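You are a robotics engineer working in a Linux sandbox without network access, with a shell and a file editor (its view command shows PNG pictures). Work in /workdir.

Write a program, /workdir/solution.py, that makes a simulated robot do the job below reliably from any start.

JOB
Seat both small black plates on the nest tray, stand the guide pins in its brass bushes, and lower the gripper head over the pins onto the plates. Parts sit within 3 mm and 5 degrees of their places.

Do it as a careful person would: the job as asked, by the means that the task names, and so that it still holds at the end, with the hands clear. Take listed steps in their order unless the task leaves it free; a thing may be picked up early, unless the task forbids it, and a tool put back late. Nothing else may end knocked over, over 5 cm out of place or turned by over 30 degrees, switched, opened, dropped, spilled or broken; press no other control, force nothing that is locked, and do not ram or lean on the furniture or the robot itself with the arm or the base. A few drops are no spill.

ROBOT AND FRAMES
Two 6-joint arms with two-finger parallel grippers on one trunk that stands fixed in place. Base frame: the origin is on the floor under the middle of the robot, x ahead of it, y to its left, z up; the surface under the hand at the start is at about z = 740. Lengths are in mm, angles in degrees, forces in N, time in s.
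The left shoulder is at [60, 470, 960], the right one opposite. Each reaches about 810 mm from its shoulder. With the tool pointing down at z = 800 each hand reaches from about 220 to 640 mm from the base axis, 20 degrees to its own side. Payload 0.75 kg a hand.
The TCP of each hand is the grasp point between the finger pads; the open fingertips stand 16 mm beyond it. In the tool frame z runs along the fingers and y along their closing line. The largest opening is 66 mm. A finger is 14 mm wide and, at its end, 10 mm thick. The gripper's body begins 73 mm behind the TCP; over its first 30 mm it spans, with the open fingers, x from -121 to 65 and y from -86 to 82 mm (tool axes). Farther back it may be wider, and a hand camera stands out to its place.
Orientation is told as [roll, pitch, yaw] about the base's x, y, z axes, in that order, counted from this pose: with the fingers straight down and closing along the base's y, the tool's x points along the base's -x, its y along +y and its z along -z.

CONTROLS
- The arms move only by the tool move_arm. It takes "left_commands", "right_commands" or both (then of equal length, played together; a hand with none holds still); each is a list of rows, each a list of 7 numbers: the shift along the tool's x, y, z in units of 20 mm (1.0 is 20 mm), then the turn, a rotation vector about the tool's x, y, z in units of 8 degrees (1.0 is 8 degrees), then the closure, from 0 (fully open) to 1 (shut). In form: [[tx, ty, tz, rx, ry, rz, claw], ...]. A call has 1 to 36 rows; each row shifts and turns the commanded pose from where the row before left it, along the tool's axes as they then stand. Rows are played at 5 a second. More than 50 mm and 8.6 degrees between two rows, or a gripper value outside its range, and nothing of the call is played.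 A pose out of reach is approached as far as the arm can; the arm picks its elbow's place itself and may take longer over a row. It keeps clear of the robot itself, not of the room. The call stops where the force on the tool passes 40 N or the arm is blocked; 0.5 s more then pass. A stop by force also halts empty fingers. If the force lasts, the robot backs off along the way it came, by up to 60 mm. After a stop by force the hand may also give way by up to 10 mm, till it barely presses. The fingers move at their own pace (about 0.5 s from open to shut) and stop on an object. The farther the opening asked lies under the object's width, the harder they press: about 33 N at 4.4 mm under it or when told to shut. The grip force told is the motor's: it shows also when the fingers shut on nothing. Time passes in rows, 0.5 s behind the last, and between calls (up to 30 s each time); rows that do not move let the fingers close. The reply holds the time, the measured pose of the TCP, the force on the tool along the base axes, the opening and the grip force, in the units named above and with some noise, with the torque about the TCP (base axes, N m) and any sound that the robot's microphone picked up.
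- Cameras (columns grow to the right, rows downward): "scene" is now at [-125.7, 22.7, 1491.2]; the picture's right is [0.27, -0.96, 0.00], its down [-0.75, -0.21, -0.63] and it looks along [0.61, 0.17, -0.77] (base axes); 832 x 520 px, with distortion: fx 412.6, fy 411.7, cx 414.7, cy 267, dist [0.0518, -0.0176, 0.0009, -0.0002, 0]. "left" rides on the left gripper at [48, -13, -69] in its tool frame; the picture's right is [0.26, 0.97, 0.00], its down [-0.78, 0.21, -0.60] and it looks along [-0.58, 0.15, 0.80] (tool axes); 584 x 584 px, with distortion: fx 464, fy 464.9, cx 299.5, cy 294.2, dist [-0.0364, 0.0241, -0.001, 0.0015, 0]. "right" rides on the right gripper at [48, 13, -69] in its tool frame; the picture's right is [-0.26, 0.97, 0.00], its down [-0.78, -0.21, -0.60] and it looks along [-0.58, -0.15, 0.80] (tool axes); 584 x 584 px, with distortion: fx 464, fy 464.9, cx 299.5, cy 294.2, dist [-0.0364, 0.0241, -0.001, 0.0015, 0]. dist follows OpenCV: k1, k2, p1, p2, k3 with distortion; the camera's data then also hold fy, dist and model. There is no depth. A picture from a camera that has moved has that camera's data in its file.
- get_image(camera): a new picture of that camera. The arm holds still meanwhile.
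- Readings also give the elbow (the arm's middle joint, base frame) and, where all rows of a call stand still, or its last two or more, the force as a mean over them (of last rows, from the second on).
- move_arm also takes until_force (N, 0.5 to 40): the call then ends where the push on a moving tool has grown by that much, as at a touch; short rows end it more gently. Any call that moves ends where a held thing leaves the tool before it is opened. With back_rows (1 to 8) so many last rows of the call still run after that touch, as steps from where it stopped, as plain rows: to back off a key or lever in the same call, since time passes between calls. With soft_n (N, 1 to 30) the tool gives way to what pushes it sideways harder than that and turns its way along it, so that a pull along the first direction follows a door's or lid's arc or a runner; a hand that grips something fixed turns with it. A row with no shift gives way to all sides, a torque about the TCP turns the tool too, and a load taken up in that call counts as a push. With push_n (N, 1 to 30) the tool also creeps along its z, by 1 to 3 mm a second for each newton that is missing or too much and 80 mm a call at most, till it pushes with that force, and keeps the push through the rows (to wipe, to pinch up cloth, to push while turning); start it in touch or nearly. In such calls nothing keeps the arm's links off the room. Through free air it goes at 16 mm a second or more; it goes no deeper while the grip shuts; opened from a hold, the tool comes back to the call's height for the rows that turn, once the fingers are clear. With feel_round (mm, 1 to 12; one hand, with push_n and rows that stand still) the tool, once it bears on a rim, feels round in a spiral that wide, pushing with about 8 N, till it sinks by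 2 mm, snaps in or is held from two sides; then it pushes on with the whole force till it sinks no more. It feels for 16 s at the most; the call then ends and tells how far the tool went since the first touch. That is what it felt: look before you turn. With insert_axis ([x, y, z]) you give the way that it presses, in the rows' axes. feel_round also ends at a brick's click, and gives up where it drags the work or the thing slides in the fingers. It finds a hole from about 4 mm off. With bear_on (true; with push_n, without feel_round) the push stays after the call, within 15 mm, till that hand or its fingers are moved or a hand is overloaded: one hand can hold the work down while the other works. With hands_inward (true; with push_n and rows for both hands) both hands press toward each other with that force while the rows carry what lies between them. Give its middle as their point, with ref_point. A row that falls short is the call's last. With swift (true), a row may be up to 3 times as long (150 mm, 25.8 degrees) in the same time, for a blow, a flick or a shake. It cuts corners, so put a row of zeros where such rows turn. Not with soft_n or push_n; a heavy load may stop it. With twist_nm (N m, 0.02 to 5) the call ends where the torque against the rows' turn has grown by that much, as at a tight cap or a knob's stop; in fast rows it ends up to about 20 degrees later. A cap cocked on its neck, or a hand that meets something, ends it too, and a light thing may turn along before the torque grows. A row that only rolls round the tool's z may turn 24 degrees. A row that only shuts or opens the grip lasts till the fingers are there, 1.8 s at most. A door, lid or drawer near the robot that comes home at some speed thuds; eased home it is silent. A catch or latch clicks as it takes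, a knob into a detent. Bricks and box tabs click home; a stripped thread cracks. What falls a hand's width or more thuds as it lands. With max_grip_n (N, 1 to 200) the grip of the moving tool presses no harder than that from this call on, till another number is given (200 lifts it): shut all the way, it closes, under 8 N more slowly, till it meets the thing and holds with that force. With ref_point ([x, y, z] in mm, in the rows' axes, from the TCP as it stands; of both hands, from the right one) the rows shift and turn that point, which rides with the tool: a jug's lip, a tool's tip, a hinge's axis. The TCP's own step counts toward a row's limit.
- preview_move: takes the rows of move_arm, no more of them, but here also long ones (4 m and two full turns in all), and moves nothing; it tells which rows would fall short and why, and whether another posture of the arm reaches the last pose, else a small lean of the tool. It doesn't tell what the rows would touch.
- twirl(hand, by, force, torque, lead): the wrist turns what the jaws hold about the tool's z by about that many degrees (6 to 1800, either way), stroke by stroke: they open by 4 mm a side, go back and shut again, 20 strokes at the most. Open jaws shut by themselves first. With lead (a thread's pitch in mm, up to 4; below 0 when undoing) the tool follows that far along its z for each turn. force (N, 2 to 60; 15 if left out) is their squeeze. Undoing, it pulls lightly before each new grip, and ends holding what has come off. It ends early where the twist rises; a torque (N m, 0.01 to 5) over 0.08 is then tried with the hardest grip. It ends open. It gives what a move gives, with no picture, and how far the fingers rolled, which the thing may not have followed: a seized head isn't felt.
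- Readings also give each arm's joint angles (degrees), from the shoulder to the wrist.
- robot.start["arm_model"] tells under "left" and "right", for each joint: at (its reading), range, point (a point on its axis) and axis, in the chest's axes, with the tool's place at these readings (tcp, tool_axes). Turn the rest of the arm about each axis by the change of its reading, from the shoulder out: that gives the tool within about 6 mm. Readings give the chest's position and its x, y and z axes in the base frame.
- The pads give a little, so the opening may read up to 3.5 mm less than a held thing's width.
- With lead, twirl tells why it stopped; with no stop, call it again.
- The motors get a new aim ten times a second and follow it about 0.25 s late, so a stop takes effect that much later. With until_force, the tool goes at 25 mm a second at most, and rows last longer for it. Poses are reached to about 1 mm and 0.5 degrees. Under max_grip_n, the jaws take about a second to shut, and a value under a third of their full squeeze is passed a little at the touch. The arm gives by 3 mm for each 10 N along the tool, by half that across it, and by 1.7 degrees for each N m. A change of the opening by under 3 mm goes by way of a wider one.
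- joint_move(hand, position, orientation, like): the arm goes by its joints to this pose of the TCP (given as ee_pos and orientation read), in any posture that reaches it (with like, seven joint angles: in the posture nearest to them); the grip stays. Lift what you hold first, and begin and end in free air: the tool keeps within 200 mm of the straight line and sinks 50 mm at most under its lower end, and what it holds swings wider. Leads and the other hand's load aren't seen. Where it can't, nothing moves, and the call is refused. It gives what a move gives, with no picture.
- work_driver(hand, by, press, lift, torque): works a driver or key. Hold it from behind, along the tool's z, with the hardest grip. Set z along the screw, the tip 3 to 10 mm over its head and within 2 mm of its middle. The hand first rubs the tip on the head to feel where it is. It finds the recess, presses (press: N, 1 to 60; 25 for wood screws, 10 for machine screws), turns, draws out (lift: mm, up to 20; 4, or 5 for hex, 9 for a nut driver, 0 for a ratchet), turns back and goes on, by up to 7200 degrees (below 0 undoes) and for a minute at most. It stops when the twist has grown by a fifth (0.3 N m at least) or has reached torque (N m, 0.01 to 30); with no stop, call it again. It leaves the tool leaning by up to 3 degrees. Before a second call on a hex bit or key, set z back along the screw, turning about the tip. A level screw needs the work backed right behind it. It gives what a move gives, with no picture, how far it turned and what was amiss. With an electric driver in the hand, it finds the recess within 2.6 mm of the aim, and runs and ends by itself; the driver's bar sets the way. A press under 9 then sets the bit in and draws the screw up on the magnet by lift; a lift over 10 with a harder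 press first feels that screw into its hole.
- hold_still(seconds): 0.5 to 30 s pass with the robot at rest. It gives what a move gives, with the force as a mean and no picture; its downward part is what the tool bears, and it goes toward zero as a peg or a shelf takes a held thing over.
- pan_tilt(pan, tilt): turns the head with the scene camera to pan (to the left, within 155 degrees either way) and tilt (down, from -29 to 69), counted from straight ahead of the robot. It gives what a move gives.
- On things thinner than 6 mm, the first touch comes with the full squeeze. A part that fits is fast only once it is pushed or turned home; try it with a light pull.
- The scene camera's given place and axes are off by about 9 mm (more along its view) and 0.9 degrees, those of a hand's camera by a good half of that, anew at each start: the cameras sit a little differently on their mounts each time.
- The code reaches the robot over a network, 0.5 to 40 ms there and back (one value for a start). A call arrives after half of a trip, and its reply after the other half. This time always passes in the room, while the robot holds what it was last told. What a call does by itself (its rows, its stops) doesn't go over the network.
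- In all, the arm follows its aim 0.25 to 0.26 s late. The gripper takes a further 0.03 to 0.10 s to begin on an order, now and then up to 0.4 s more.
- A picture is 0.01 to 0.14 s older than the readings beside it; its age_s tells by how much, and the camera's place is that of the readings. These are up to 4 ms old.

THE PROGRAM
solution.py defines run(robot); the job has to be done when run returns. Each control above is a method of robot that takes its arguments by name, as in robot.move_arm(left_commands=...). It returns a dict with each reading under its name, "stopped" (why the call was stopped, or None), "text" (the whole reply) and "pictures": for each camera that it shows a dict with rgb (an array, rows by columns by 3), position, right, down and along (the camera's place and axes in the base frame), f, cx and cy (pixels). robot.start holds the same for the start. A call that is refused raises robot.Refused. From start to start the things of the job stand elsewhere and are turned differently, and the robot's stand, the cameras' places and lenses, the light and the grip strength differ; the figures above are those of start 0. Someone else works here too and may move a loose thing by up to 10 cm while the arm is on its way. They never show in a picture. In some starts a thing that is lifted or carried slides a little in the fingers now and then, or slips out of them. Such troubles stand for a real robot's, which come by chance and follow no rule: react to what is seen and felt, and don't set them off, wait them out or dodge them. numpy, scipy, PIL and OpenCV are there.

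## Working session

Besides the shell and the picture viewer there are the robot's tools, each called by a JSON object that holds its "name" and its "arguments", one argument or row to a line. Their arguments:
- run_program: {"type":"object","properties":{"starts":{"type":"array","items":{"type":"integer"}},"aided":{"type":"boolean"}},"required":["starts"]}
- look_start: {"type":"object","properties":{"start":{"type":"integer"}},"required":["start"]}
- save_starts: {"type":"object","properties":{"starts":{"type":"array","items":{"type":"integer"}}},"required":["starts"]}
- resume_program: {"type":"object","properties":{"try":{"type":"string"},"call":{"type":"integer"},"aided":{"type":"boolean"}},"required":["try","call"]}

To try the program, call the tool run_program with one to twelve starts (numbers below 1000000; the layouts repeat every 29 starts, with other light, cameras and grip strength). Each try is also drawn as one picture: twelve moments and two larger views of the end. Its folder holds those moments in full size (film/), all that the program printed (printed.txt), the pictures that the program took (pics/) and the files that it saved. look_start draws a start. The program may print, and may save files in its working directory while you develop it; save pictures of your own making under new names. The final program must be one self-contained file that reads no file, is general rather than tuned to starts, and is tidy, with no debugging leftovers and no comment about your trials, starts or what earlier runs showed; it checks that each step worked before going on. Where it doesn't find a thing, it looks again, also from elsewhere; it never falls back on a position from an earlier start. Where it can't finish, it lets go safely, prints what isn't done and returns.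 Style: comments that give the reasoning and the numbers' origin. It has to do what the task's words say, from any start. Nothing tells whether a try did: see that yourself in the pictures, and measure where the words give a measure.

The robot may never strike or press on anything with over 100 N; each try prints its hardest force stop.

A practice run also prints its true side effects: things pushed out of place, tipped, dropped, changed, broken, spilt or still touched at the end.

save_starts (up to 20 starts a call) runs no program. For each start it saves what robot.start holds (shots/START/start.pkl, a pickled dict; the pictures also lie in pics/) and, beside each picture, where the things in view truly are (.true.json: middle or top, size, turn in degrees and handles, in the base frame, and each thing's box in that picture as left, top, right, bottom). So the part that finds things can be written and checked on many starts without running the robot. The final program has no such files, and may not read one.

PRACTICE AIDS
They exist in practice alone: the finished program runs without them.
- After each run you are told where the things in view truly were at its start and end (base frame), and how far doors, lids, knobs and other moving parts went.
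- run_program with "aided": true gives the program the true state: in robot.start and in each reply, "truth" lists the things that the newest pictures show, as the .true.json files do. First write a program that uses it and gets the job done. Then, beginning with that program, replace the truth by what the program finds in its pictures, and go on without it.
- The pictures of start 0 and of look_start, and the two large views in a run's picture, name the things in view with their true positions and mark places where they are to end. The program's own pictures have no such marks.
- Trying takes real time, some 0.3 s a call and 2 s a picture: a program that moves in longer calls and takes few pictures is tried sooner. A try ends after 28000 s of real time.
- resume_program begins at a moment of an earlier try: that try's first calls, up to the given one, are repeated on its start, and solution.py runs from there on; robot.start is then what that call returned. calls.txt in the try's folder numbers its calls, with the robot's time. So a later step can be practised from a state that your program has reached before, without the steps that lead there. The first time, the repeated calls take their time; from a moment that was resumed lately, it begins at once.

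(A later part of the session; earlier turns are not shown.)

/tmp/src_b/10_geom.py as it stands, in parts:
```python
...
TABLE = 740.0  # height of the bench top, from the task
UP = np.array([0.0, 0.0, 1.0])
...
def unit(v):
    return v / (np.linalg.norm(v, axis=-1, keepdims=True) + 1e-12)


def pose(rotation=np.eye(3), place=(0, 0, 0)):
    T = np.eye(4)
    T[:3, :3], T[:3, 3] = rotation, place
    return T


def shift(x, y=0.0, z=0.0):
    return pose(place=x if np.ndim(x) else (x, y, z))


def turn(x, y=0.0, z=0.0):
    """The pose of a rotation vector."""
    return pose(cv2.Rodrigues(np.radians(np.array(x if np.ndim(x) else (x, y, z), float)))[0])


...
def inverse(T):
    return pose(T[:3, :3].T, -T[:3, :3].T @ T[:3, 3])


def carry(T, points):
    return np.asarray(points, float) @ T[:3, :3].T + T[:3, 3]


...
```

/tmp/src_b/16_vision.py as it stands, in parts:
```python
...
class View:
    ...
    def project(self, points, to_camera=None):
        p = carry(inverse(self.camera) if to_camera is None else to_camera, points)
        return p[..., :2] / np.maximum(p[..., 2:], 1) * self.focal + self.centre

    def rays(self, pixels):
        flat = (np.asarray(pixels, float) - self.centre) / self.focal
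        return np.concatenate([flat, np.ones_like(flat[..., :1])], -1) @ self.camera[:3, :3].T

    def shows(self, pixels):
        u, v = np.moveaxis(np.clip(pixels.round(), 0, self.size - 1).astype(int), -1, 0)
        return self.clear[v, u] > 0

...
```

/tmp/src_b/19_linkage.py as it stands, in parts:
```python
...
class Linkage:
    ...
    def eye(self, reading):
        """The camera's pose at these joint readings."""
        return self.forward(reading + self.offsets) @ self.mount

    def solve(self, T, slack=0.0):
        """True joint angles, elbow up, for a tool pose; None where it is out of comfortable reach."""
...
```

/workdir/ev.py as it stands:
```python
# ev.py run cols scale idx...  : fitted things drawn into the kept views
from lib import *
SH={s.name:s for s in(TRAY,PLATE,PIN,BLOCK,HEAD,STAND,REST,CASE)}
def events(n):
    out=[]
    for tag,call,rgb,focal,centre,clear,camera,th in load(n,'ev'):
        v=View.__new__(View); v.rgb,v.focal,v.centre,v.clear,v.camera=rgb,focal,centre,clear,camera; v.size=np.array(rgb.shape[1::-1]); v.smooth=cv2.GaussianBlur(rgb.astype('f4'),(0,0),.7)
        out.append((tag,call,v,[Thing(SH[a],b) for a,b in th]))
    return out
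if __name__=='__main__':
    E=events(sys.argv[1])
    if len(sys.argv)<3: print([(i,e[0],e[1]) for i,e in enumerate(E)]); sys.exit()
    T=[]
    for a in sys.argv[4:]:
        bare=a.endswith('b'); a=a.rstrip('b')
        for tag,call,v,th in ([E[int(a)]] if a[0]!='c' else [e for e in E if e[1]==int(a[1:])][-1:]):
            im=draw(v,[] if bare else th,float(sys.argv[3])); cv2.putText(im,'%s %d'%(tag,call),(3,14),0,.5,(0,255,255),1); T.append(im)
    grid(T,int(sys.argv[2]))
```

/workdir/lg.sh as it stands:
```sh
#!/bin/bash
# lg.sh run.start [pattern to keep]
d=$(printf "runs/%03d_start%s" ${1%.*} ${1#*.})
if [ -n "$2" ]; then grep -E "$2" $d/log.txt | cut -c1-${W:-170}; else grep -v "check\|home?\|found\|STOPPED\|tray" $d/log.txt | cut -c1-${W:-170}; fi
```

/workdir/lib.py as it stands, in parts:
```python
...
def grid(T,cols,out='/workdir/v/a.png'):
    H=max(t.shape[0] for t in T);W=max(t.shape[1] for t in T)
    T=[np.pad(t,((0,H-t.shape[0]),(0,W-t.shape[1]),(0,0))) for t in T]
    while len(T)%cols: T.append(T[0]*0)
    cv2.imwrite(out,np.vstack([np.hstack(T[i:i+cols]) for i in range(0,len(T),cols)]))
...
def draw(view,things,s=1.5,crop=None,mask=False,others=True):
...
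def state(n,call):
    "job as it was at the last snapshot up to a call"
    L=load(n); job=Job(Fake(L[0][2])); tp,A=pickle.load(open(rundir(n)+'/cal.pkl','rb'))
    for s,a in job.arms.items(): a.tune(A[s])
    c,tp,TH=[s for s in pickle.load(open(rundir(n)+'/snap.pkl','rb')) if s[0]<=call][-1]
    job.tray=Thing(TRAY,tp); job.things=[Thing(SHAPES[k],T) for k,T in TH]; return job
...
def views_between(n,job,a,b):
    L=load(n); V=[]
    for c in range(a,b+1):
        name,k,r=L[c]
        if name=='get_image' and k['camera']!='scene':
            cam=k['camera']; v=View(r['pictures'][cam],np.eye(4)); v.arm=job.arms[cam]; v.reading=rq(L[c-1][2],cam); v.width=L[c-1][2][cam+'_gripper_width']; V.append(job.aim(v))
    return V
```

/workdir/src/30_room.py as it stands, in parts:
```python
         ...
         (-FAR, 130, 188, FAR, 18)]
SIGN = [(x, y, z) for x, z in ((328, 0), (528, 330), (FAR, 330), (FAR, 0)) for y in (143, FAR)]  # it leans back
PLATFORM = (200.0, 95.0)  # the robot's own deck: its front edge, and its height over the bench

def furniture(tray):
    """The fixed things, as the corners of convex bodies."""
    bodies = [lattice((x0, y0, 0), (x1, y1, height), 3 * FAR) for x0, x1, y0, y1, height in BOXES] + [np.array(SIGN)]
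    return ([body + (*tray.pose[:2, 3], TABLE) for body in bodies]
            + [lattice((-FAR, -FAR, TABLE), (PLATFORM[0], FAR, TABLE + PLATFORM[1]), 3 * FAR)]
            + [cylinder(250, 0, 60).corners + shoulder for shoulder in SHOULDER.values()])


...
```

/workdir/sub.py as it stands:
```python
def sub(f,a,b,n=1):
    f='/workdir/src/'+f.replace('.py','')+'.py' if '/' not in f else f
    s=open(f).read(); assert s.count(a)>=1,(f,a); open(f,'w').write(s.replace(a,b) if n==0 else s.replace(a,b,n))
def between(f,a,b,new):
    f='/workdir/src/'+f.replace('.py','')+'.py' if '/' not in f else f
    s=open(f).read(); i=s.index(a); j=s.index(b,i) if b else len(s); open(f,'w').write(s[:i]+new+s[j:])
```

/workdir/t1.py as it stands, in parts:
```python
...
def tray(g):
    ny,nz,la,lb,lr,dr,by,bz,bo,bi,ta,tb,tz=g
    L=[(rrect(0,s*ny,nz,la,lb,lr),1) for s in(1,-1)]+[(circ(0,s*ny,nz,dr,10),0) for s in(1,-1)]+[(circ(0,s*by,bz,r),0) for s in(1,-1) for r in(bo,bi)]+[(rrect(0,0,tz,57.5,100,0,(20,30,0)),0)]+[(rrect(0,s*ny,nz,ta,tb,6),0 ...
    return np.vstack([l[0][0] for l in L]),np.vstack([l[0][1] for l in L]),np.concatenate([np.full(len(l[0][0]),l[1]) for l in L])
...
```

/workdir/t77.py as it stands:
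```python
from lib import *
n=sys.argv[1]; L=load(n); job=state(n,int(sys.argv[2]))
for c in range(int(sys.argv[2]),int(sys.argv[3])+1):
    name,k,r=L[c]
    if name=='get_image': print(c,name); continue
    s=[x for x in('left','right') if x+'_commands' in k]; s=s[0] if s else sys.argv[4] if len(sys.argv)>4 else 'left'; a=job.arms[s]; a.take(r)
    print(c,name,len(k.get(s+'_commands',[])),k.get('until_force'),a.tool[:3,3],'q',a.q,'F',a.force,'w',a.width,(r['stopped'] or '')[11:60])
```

View /workdir/v/a.png

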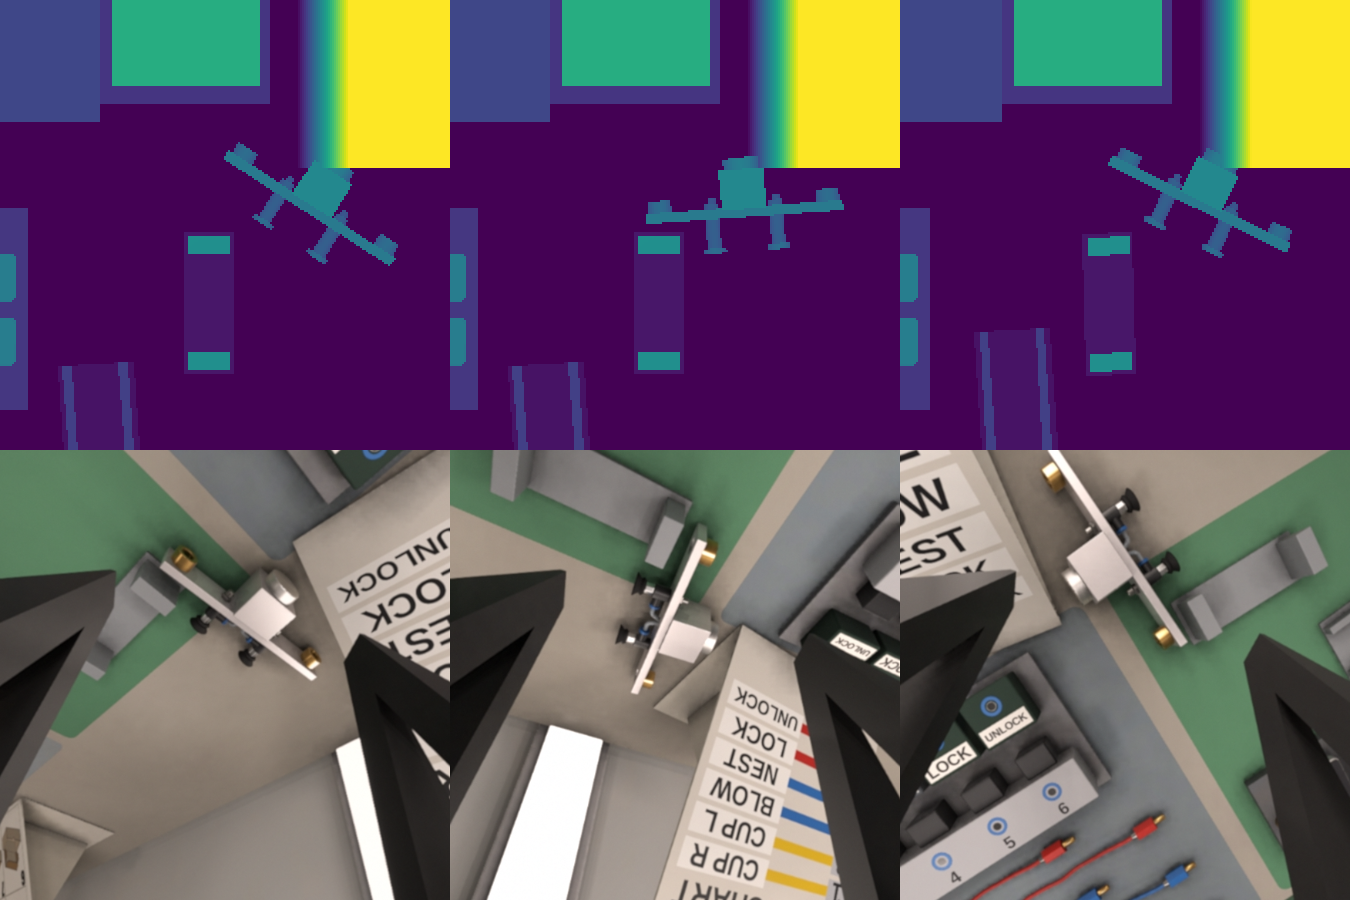

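```bash
cd /workdir && cat > t92.py <<'E'
from ev import *
job=state('41.57',352); V=views_between('41.57',job,337,399); t=job.tray.pose[:3,3]*(1,1,0)+TABLE*UP
I=[]
def line(im,v,a,b,col,s):
    P=np.linspace(t+a,t+b,40); P=P[carry(inverse(v.camera),P)[:,2]>20]
    for p in v.project(P): cv2.circle(im,tuple(np.round((p+.5)*s).astype(int)),1,col,-1)
V=[v for v in V if v.shows(v.project(t+(335,160,0))) and np.linalg.norm(v.camera[:3,3]-t-(335,160,0))>250]
X,Y,X2,Z2=[float(a) for a in sys.argv[1:5]]
for v in V[:3]:
    s=2; im=draw(v,[],s)
    for a,b in (((X,Y,0),(X,Y+150,0)),((X,Y,0),(X2,Y,Z2)),((X,Y,0),(X+150,Y,0))): line(im,v,np.array(a),np.array(b),(0,0,255),s)
    for a,b in (((130,206,13),(300,206,13)),((300,206,13),(300,300,13)),((144,224,53),(290,224,53)),((290,224,53),(290,300,53))): line(im,v,np.array(a),np.array(b),(255,0,0),s)
    u,w=(v.project(t+(335,160,0))*s).astype(int); I.append(np.pad(im,((300,300),(300,300),(0,0)))[w:w+600,u:u+600]); print(v.camera[:3,3]-t)
grid(I,3)
E
python t92.py 328 143 528 330
```

```text
[177.8  227.21 321.05]
[114.77  30.71 301.37]
[289.49 161.67 351.51]
```

View /workdir/v/a.png

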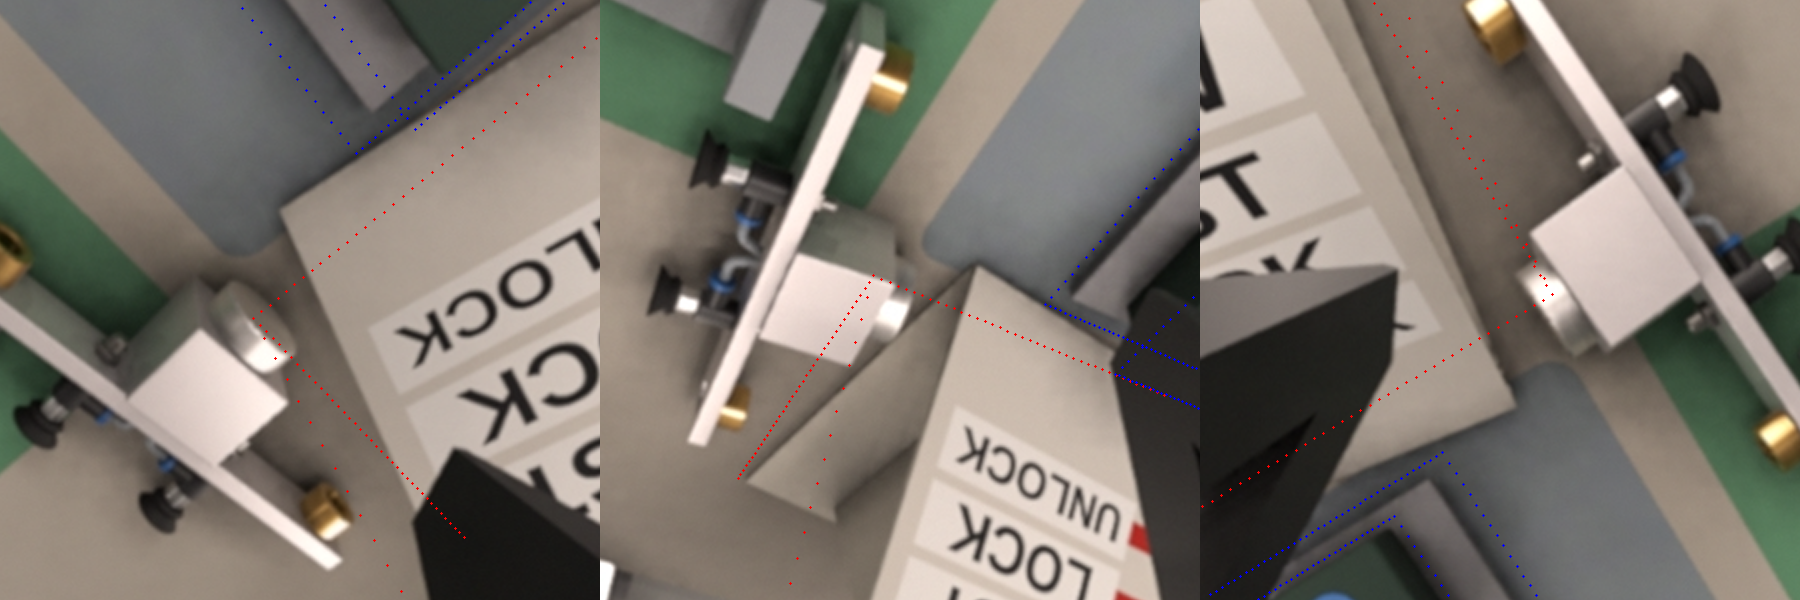

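```bash
cd /workdir && cat >> t92.py <<'E'
def px(i,p):
    v=V[i]; u,w=(v.project(t+(335,160,0))*2).astype(int); return (np.array(p)+(u-300,w-300))/2-.5
def ray(i,p): return V[i].camera[:3,3]-t, unit(V[i].rays(px(i,p)))
def tri(obs):
    A=0;b=0
    for o,d in obs: M=np.eye(3)-np.outer(d,d); A=A+M; b=b+M@o
    return np.linalg.solve(A,b)
def onz(i,p,z=0): o,d=ray(i,p); return o+d*(z-o[2])/d[2]
C=tri([ray(0,(281,210)),ray(1,(375,265)),ray(2,(313,407))]); print('corner',C)
print('front',onz(0,(560,25),C[2]),onz(1,(513,352),C[2]),onz(2,(135,483),C[2]),'rear',onz(1,(145,481)), 'base side',onz(2,(140,0)))
n=[np.cross(ray(i,a)[1],ray(i,b)[1]) for i,a,b in ((0,(281,210),(415,510)),(1,(375,265),(273,598)),(2,(313,407),(100,0)))]
print('lean',unit(np.cross(n[0],n[1])),unit(np.cross(n[2],n[1])))
print('valve base',tri([ray(0,(372,108)),ray(1,(472,299)),ray(2,(228,483))]))
E
python t92.py 328 143 528 330 | tail -4
```

```text
corner [301.49 176.07   3.56]
front [315.55 270.86   3.56] [314.87 253.39   3.56] [310.73 245.1    3.56] rear [478.47 147.29   0.  ] base side [445.76 152.37   0.  ]
lean [ 0.47 -0.08  0.88] [ 0.47 -0.08  0.88]
valve base [294.08 216.64   9.44]
```

```bash
cd /workdir && cat > /tmp/e.py <<'E'
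from sub import *
between('30_room','SIGN = [','PLATFORM =','''# The chart behind the valves stands a little askew and leans back.
SIGN = carry(shift(299, 174) @ turn(0, 0, -9), [(x, y, z) for x, z in ((0, 0), (176, 330), (240, 330), (240, 0)) for y in (0, 600)])
''')
sub('30_room','[np.array(SIGN)]','[SIGN]')
E
PYTHONPATH=. python /tmp/e.py; cat > t93.py <<'E'
from ev import *
I=[]
for n in ('39.30','39.32','39.33','39.41','40.35','41.39'):
    job=state(n,80); V=views_between(n,job,5,72); t=job.tray.pose[:3,3]*(1,1,0)+TABLE*UP
    v=min([v for v in V if v.shows(v.project(t+(310,176,0)))],key=lambda v:np.linalg.norm(v.project(t+(310,176,0))-292))
    im=draw(v,[],1)
    for a,b in ((0,1),(0,2),(0,6)):
        P=np.linspace(t+SIGN[a],t+SIGN[b],100); P=P[carry(inverse(v.camera),P)[:,2]>20]
        for p in v.project(P): cv2.circle(im,tuple(np.round(p).astype(int)),1,(0,0,255),-1)
    u,w=v.project(t+(320,176,0)).astype(int); I.append(np.pad(im,((150,150),(150,150),(0,0)))[w:w+300,u:u+300]); print(n,t)
grid(I,6)
E
python t93.py
```

```text
39.30 [315.9  137.75 740.  ]
39.32 [365.79 186.61 740.  ]
39.33 [316.89 142.79 740.  ]
39.41 [365.31 189.88 740.  ]
40.35 [363.17  90.84 740.  ]
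41.39 [370.75  89.83 740.  ]
```

View /workdir/v/a.png

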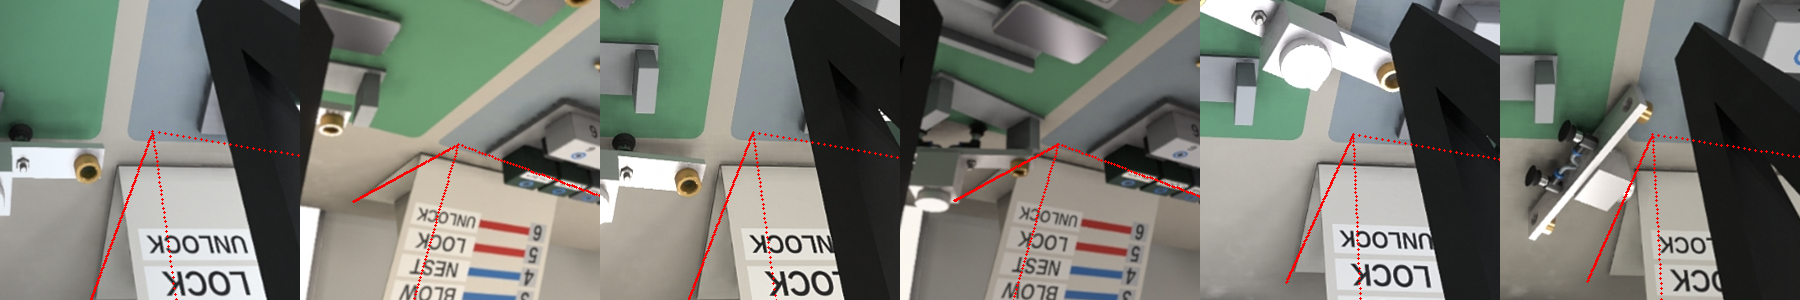

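```bash
cd /workdir && cp /tmp/src_b/30_room.py src/30_room.py && cat > t93.py <<'E'
from ev import *
I=[]
SG=np.array([(328,143,0),(328,400,0),(528,143,330),(528,143,0)])
for n,a,b in (('41.57',5,72),('41.57',228,239),('41.57',257,268),('41.57',293,308),('41.28',5,72),('41.28',375,388),('41.39',5,72),('41.39',315,330)):
    job=state(n,80); V=views_between(n,job,a,b); t=job.tray.pose[:3,3]*(1,1,0)+TABLE*UP
    v=min(V,key=lambda v:np.linalg.norm(v.project(t+(330,150,0))-292)+200*(1-v.shows(v.project(t+(330,150,0)))))
    im=draw(v,[],1.5)
    for a,b in ((0,1),(0,2),(0,3)):
        P=np.linspace(t+SG[a],t+SG[b],60); P=P[carry(inverse(v.camera),P)[:,2]>20]
        for p in v.project(P): cv2.circle(im,tuple(np.round(p*1.5).astype(int)),1,(0,0,255),-1)
    u,w=np.clip((v.project(t+(330,150,0))*1.5).astype(int),0,870); I.append(np.pad(im,((200,200),(200,200),(0,0)))[w:w+400,u:u+400])
grid(I,4)
E
python t93.py
```

```text
(no output)
```

View /workdir/v/a.png

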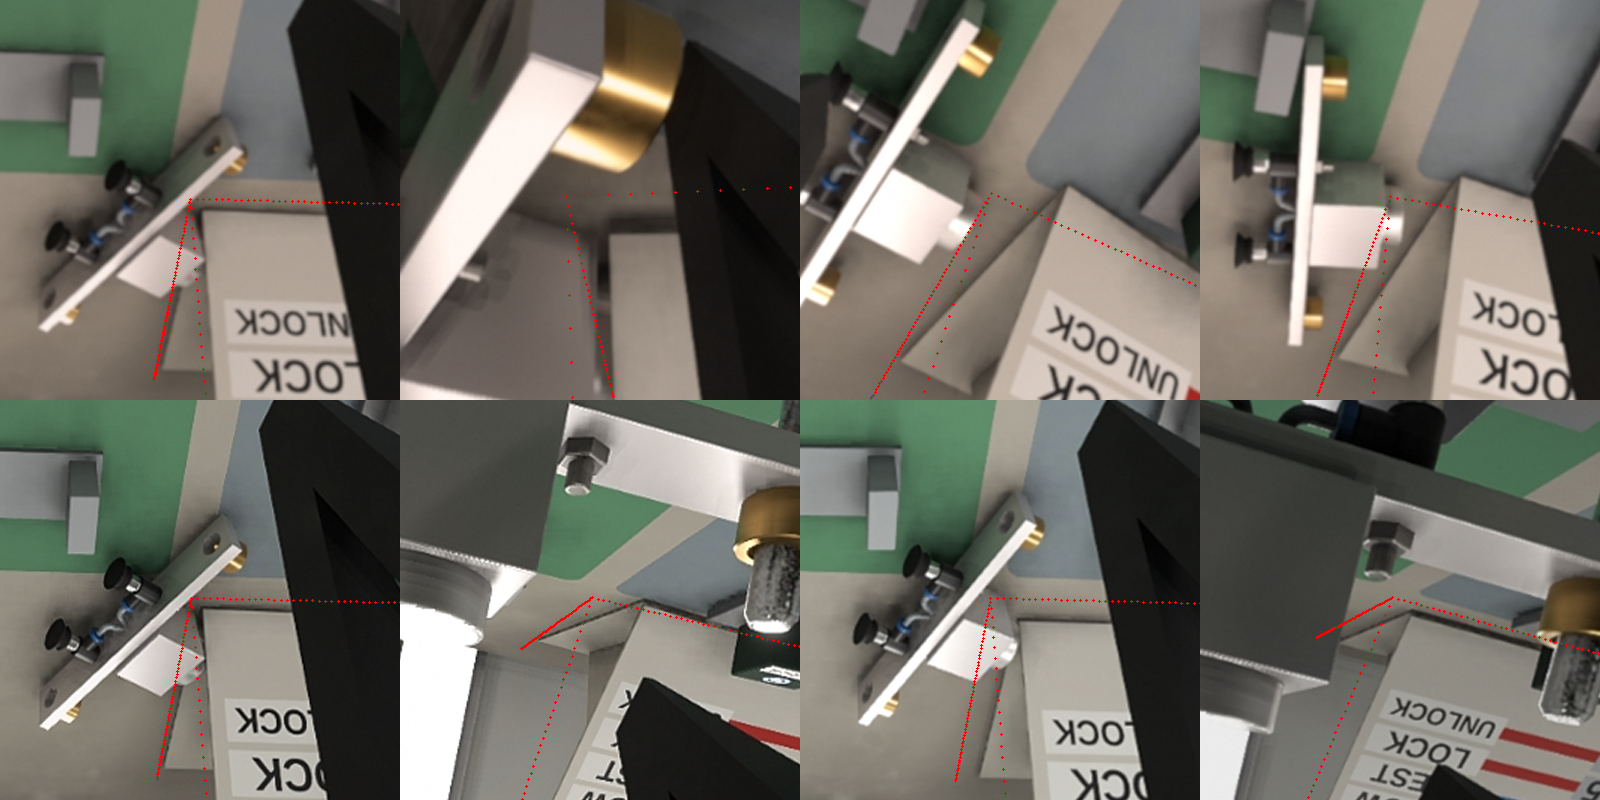

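```bash
cd /workdir && python t77.py 41.39 240 262 | cut -c1-190 | grep -v "hold_still\|get_image"; W=170 ./lg.sh 41.39 "held|after" | sed -n '/\[24[0-9]\]/,/\[27/p'; echo; W=170 ./lg.sh 41.28 "held|after|found head|MISHAP|PUT|shut" | sed -n '/\[214\]/,/\[31/p'
```

```text
240 move_arm 3 None [630.51 234.39 764.42] q [22.56 57.11 55.13 -0.45 52.15 -3.86] F [-7.4  3.5  1.4] w 19.7 
243 move_arm 7 None [628.11 235.08 802.03] q [22.46 57.91 45.13  0.05 66.85 -4.06] F [-4.8  1.8 -3. ] w 19.7 
244 move_arm 2 None [628.15 235.78 808.8 ] q [22.46 58.11 43.33 -0.15 69.15 -3.66] F [-6.6  2.8 -2.9] w 19.7 
247 move_arm 5 None [628.05 235.51 836.99] q [22.46 59.01 35.93 -0.05 77.55 -3.66] F [-11.3   4.2  -3. ] w 19.7 
253 move_arm 5 None [625.3  236.32 870.02] q [22.46 60.51 26.53  0.05 87.25 -3.76] F [-1.3  0.8 -6.2] w 19.7 
254 move_arm 12 None [531.93 275.97 903.13] q [ 22.46  60.21  23.83  -0.25 119.55  -3.46] F [19.3 -7.3 -6.3] w 19.7 
255 move_arm 36 None [526.79 254.03 854.24] q [ 26.36  58.61  35.93  -4.05 107.15  12.84] F [-9.9  3.6 -4. ] w 19.7 row 13 (left hand): the force on the tool passed 
257 move_arm 4 None [526.27 253.57 867.09] q [ 26.36  59.61  31.73  -3.95 111.25  12.24] F [-7.8  4.5 -4.3] w 19.7 
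258 move_arm 2 None [525.72 253.66 875.38] q [ 26.36  59.81  29.83  -3.95 113.25  12.24] F [-8.7  4.4 -5.2] w 19.7 
261 move_arm 36 None [519.46 211.92 855.32] q [32.86 48.31 53.83 -9.25 87.45 41.84] F [ 9.2 -6.1 -4.9] w 19.7 
262 move_arm 36 None [481.83 173.17 847.27] q [ 40.16  34.01  82.33 -15.45  56.95  76.74] F [ 6.4 -5.6 -6.3] w 19.7 
[242] held 0.76 0.76 70 w 19.70 [ 0.1  0.1 -0.1 -1.3  0.2  0.7] [702.  200.6 759.8] ([696.0, 201.0, 760.0], -27.0, 89)
[246] held 0.73 0.73 69 w 19.70 [-0.1  0.   0.1 -0.2  0.6 -0.2] [698.9 203.4 794.3] ([692.0, 204.0, 795.0], -26.0, 90)
[249] held 0.66 0.66 71 w 19.70 [-0.1  0.  -0.  -0.   0.1 -0. ] [698.2 203.5 818.6] ([691.0, 204.0, 820.0], -26.0, 90)
[252] held 0.67 0.67 74 w 19.70 [ 0.1 -0.1 -0.3  0.1  0.2 -0.1] [698.8 203.2 818.8] ([692.0, 204.0, 819.0], -26.0, 90)
[255] MISHAP the left arm was stopped on its way: stopped in row 13 (left hand): the force on the tool passed its limit at 40 N (the readings are from after the stop); th
[260] held 0.71 0.71 71 w 19.70 [ 0.2  0.  -0.1 -0.1 -3.   0.2] [587.9 246.2 827.4] ([581.0, 248.0, 827.0], -8.0, 81)
[266] held 0.72 0.72 77 w 19.70 [-0.2 -0.2 -1.2 -0.2  0.7 -0.1] [532.4 217.2 794.3] ([527.0, 217.0, 794.0], 30.0, 90)
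[274] after 0.90 241 [ 1.9 -0.4 -0.6] tilt 0.87 False ([526.0, 217.0, 760.0], 31.0, 90)

[214] shut 19.80 [ 1.1 -0.4  0.8] [-5.6  2.2  1.3]
[216] held 0.42 0.73 111 w 19.80 [ 0.5 -0.7 -0.4 -1.6 -0.5 -8.2] [715.1 203.5 759.1] ([711.0, 204.0, 760.0], -25.0, 90)
[220] held 0.32 0.71 158 w 20.00 [-0.9  0.2  1.8 -0.5 12.4  0.3] [709.5 206.2 782.2] ([705.0, 207.0, 784.0], -25.0, 91)
[224] held 0.29 0.75 99 w 19.80 [-0.4 -0.1  0.2  0.4  9.8 -0.3] [705.3 208.6 797.3] ([701.0, 209.0, 798.0], -25.0, 91)
[227] held 0.74 0.74 99 w 19.80 [ 0.1 -0.   0.  -0.   0.   0.1] [705.8 208.3 797.4] ([702.0, 209.0, 798.0], -25.0, 91)
[230] MISHAP the head couldn't be brought to its place as it was held
[242]   found head 0.89 [695.  203.3 757.6] [ 22.8 115.  114.9] ([691.0, 204.0, 760.0], -22.0, 90)
[253] shut 20.10 [-1.4 -0.1 -5.2] [ 2.7 -2.5  3.3]
[255] held 0.38 0.80 156 w 20.10 [ 0.4 -1.1 -0.  -1.7 -0.4 -7.6] [696.4 210.  759.2] ([692.0, 211.0, 760.0], -15.0, 90)
[259] held 0.39 0.82 174 w 20.10 [ 0.1  0.3  1.4 -0.3  8.8  0.3] [689.7 213.6 779.5] ([686.0, 215.0, 782.0], -14.0, 89)
[262] held 0.40 0.84 128 w 20.10 [ 0.7 -0.4 -0.7  0.   8.1 -0.2] [686.1 215.  794.9] ([682.0, 216.0, 796.0], -14.0, 89)
[265] held 0.80 0.80 166 w 20.10 [-0.5  0.4  1.2 -0.2 -0.2  0.3] [687.7 214.6 794.3] ([683.0, 216.0, 796.0], -14.0, 89)
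[265] PUT False 26.82 38.10 [192. 128.  20.]
[272] held 0.51 0.85 91 w 20.00 [ 0.4 -0.4  0.1  0.7 12.4 -0.3] [557.1 206.2 775.2] ([553.0, 208.0, 776.0], 29.0, 91)
[275] held 0.83 0.83 91 w 20.00 [ 0.1 -0.1 -0.1 -0.1 -0.1  0. ] [557.4 205.6 774.8] ([554.0, 207.0, 776.0], 29.0, 91)
[278] MISHAP the head couldn't be brought to its place as it was held
[291]   found head 0.88 [551.7 205.5 758.1] [  30.4 -109.7 -110.2] ([547.0, 207.0, 760.0], 31.0, 90)
[302] shut 44.00 [ 1.2 -0.2 -0.8] [-4.6  1.3  1.2]
[303] STOPPED row 7 (left hand): the held thing left the tool; the commanded p
[305] MISHAP the head slipped out of the fingers
[318]   found head 0.87 [547.6 211.5 757.9] [  30.  -109.9 -110. ] ([544.0, 212.0, 760.0], 31.0, 90)
```

```bash
cd /workdir && wc -c src/*.py && cat build.sh && ls tries 2>/dev/null | tail -5; ls
```

```text
  2477 src/10_geom.py
  6779 src/12_shapes.py
  3430 src/14_things.py
 14648 src/16_vision.py
  4959 src/17_gleam.py
  4496 src/17z_find.py
  2541 src/18_hand.py
  3938 src/19_linkage.py
  9055 src/20_arm.py
  8227 src/30_room.py
 13512 src/35_plan.py
 13916 src/40_cell.py
 20998 src/50_job.py
  2064 src/dev_rec.py
111040 total
#!/bin/bash
# build.sh [extra files]  -> solution.py with dev tail
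cat src/[0-9]*.py "$@" src/dev_rec.py > solution.py
T5.pkl
T5b.pkl
__pycache__
ba.pkl
base.py
build.sh
cal8.pkl
crop.py
dev.py
ev.py
exp_band.py
exp_close.py
exp_data.py
exp_drop.py
exp_feel.py
exp_fine.py
exp_first.py
exp_flip.py
exp_hand.py
exp_lift.py
exp_lying.py
exp_noise.py
exp_pins.py
exp_survey.py
exp_touch.py
fitshape.py
grid.py
kin.py
lg.sh
lib.py
mont.py
pics
pv.py
resume_tail.py
rs.sh
runs
shots
show.py
sight.pkl
smoke.py
solution.py
src
start0
sub.py
t1.py
t10.py
t11.py
t12.py
t13.py
t14.py
t15.py
t16.py
t17.py
t18.py
t19.py
t2.py
t20.py
t21.py
t22.py
t23.py
t24.py
t25.py
t26.py
t27.py
t28.py
t29.py
t3.py
t30.py
t31.py
t32.py
t33.py
t34.py
t35.py
t36.py
t37.py
t38.py
t39.py
t4.py
t40.py
t41.py
t42.py
t43.py
t44.py
t45.py
t46.py
t47.py
t48.py
t49.py
t5.py
t50.py
t51.py
t52.py
t53.py
t54.py
t55.py
t56.py
t57.py
t58.py
t59.py
t6.py
t60.py
t61.py
t62.py
t63.py
t64.py
t65.py
t66.py
t67.py
t68.py
t69.py
t7.py
t70.py
t71.py
t72.py
t73.py
t74.py
t75.py
t76.py
t77.py
t78.py
t8.py
t80.py
t81.py
t82.py
t83.py
t84.py
t85.py
t86.py
t87.py
t88.py
t89.py
t9.py
t90.py
t91.py
t92.py
t93.py
top.py
truth.pkl
v
vis0.py
```

```bash
cd /workdir && cat src/30_room.py
```

```text
# ---------------------------------------------------------------- keeping clear of things

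FAR = 2000.0
# What stands round the work area, as boxes (x from, x to, y from, y to, height) from the tray's middle,
# measured in the pictures: the wall, a sign on the right, the valves, their base and their leads.
BOXES = [(540, FAR, -FAR, FAR, 900), (328, FAR, -FAR, -440, 320), (144, 290, 224, FAR, 53), (130, 300, 206, FAR, 13),
         (-FAR, 130, 188, FAR, 18)]
SIGN = [(x, y, z) for x, z in ((328, 0), (528, 330), (FAR, 330), (FAR, 0)) for y in (143, FAR)]  # it leans back
PLATFORM = (200.0, 95.0)  # the robot's own deck: its front edge, and its height over the bench


def furniture(tray):
    """The fixed things, as the corners of convex bodies."""
    bodies = [lattice((x0, y0, 0), (x1, y1, height), 3 * FAR) for x0, x1, y0, y1, height in BOXES] + [np.array(SIGN)]
    return ([body + (*tray.pose[:2, 3], TABLE) for body in bodies]
            + [lattice((-FAR, -FAR, TABLE), (PLATFORM[0], FAR, TABLE + PLATFORM[1]), 3 * FAR)]
            + [cylinder(250, 0, 60).corners + shoulder for shoulder in SHOULDER.values()])


class Relief:
    """The height of what stands on the bench, on a grid. A hand is free while it stays above it."""
    CELL, LOW, HIGH = 2.0, np.array([0.0, -800.0]), np.array([1000.0, 800.0])

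    def __init__(self, things, bodies=()):
        self.height = np.full(self.cells(self.HIGH)[::-1], TABLE, "f4")
        self.grown = {}
        for corners in [carry(thing.pose, solid.corners) for thing in things for solid in thing.shape.solids] + list(bodies):
            self.add(corners)

    def cells(self, points):
        return np.round((points[..., :2] - self.LOW) / self.CELL).astype("i4")

    def add(self, corners):
        """Raise the grid to the top of a convex body."""
        inside = cv2.fillConvexPoly(np.zeros(self.height.shape, "u1"), cv2.convexHull(self.cells(corners)), 1)
        rows, columns = np.nonzero(inside)
        planes = Solid(corners).planes
        planes = planes[planes[:, 2] > 0.5]
        places = np.c_[columns, rows] * self.CELL + self.LOW
        top = ((-planes[:, 3] - places @ planes[:, :2].T) / planes[:, 2]).min(1, initial=corners[:, 2].max())
        self.height[rows, columns] = np.maximum(self.height[rows, columns], top)

    def under(self, points, margin):
        """The greatest height within margin of each point."""
        if margin not in self.grown:
            size = 2 * round(margin / self.CELL) + 1
            self.grown[margin] = cv2.dilate(self.height, cv2.getStructuringElement(cv2.MORPH_ELLIPSE, (size, size)))
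        cells = np.clip(self.cells(points), 0, np.array(self.height.shape[::-1]) - 1)
        return self.grown[margin][cells[..., 1], cells[..., 0]]

    def clearance(self, points, margin, floor=0.0):
        """How far the points stay above all that is within margin, and above a floor over the bench."""
        return float((points[..., 2] - np.maximum(self.under(points, margin), TABLE + floor)).min())


def arm_points(arm, q, cloud):
    """The hand's cloud at these joint angles, and points along the underside of the forearm."""
    elbow, wrist, tool = arm.links(q)
    return np.vstack([carry(tool, cloud), np.linspace(wrist, elbow, 8)[:-2] - 40 * UP])


def levelled(thing):
    """A thing's pose, turned about its middle onto its nearest side and set on the bench."""
    axis = max([*thing.pose[:3, :3].T, *-thing.pose[:3, :3].T], key=lambda axis: axis[2])
    T = shift(thing.middle) @ turn(unit(np.cross(axis, UP)) * angle(axis, UP)) @ shift(-thing.middle) @ thing.pose
    return shift(0, 0, TABLE - carry(T, thing.shape.corners)[:, 2].min()) @ T


class Ways:
    """Free ways for an arm, with what it holds, from where it is."""

    def __init__(self, arm, relief, moment=SURE_MOMENT):
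        self.arm, self.relief, self.moment, self.cloud = arm, relief, moment, arm.cloud
        if arm.load and arm.load.shape is PIN:  # it may have slid down unseen
            self.cloud = np.vstack([self.cloud, arm.load.cloud - PIN_SLIDE * arm.tool[2, :3]])

    def room(self, q, margin, floor=0.0):
        return self.relief.clearance(arm_points(self.arm, q, self.cloud), margin, floor)

    def free(self, a, b, margin, least, floor=0.0):
        path = np.linspace(a, b, int(np.abs(b - a) @ (1, 1, 1, 0.4, 0.4, 0.25)) + 2)
        return (all(self.arm.manages(*step, self.moment) for step in zip(path, path[1:]))
                and all(self.room(q, margin, floor) >= least for q in path))

    def raised(self, q, floor, outward):
        """Postures over q that are well clear. Raising the shoulder, and folding the elbow if need be, lifts any hand."""
        least = min(self.room(q, 6) - 2, 6)
        options = [q + (0, -lift, fold * lift, 0, -fold * lift / 2, 0) for lift in (0, 3, 6, 10, 15, 22, 30, 40)
                   for fold in ((0, 1) if lift else (0,))]
        return [o for o in options if o[2] < JOINT_MAX[2] and self.room(o, 16, floor) >= 16
                and self.free(*(q, o)[::1 if outward else -1], 6, least)]

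    def unburdened(self):
        """Ways to where the shoulder can rise: up by the elbow, then the hand tucked in by the wrist and the elbow."""
        arm, least = self.arm, min(self.room(self.arm.q, 6) - 2, 6)
        ways = itertools.product(range(0, 36, 5), range(0, 80, 8), range(0, 25, 6))
        for up, tuck, fold in sorted(ways, key=lambda way: np.dot(way, (2, 1, 2))):
            high = arm.q + (0, 0, -up, 0, up, 0)
            tucked = high + (0, 0, fold, 0, tuck, 0)
            if (high[2] > 16 and tucked[4] < JOINT_MAX[4] + 6 and arm.moment(tucked, arm.load) < self.moment - 0.01
                    and self.free(arm.q, high, 6, least) and self.free(high, tucked, 6, least)
                    and (not tuck or self.room(tucked, 16) > 25)):
                yield [high, tucked]

    def route(self, end, floor):
        """Joint angles to pass on the way to end, or None.

        The first and last stretch may be as tight as the ends are; the rest stays above floor.
        """
        landings = self.raised(end, floor, False)
        for first in itertools.islice(self.unburdened(), 6):
            ways = itertools.product(self.raised(first[-1], floor, True), landings)
            for a, b in sorted(ways, key=lambda way: np.abs(way[0] - first[-1]).sum() + np.abs(way[1] - end).sum()):
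                if self.free(a, b, 16, 16, floor):
                    way = [self.arm.q, *first, a, b, end]
                    return [q for before, q in zip(way, way[1:]) if (q != before).any()] or [end]
        return None

    def skims(self, T):
        """Whether the load can lie on the bench at this tool pose, clear of other things and in reach."""
        points = carry(T, self.cloud)
        points[:, 2] = np.maximum(points[:, 2] - 8, TABLE)
        return self.relief.clearance(points, 10) > -0.5 and self.arm.solve(T, slack=4) is not None

    def haul(self):
        """The best way to draw the load in along the bench, or None if none eases the shoulder.

        It is the joint angles to swing aside to, and the tool's poses from there down and inward.
        """
        arm, least, best = self.arm, np.inf, None
        for swing in range(-24, 25, 3):
            aside = arm.q + (swing, 0, 0, 0, 0, 0)
            begin = levelled(Thing(arm.load.shape, arm.forward(aside) @ arm.load.pose)) @ inverse(arm.load.pose)
            if not self.skims(begin) or swing and not self.free(arm.q, aside, 8, 6):
                continue
            for bearing in range(-60, 61, 15):
                inward = about_z(np.radians(bearing)) @ unit((SHOULDER[arm.side] - begin[:3, 3]) * (1, 1, 0))
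                for distance in range(10, 200, 10):
                    end = shift(inward * distance) @ begin
                    if not self.skims(end):
                        break
                    moments = [arm.moment(arm.solve(T, slack=4), arm.load) for T in (begin, end)]
                    cost = max(moments[1], EASY_MOMENT - 0.03) + distance / 4000 + abs(swing) / 1000
                    if moments[1] < moments[0] - 0.04 and cost < least:
                        least, best = cost, (aside, begin, end)
        return best
```

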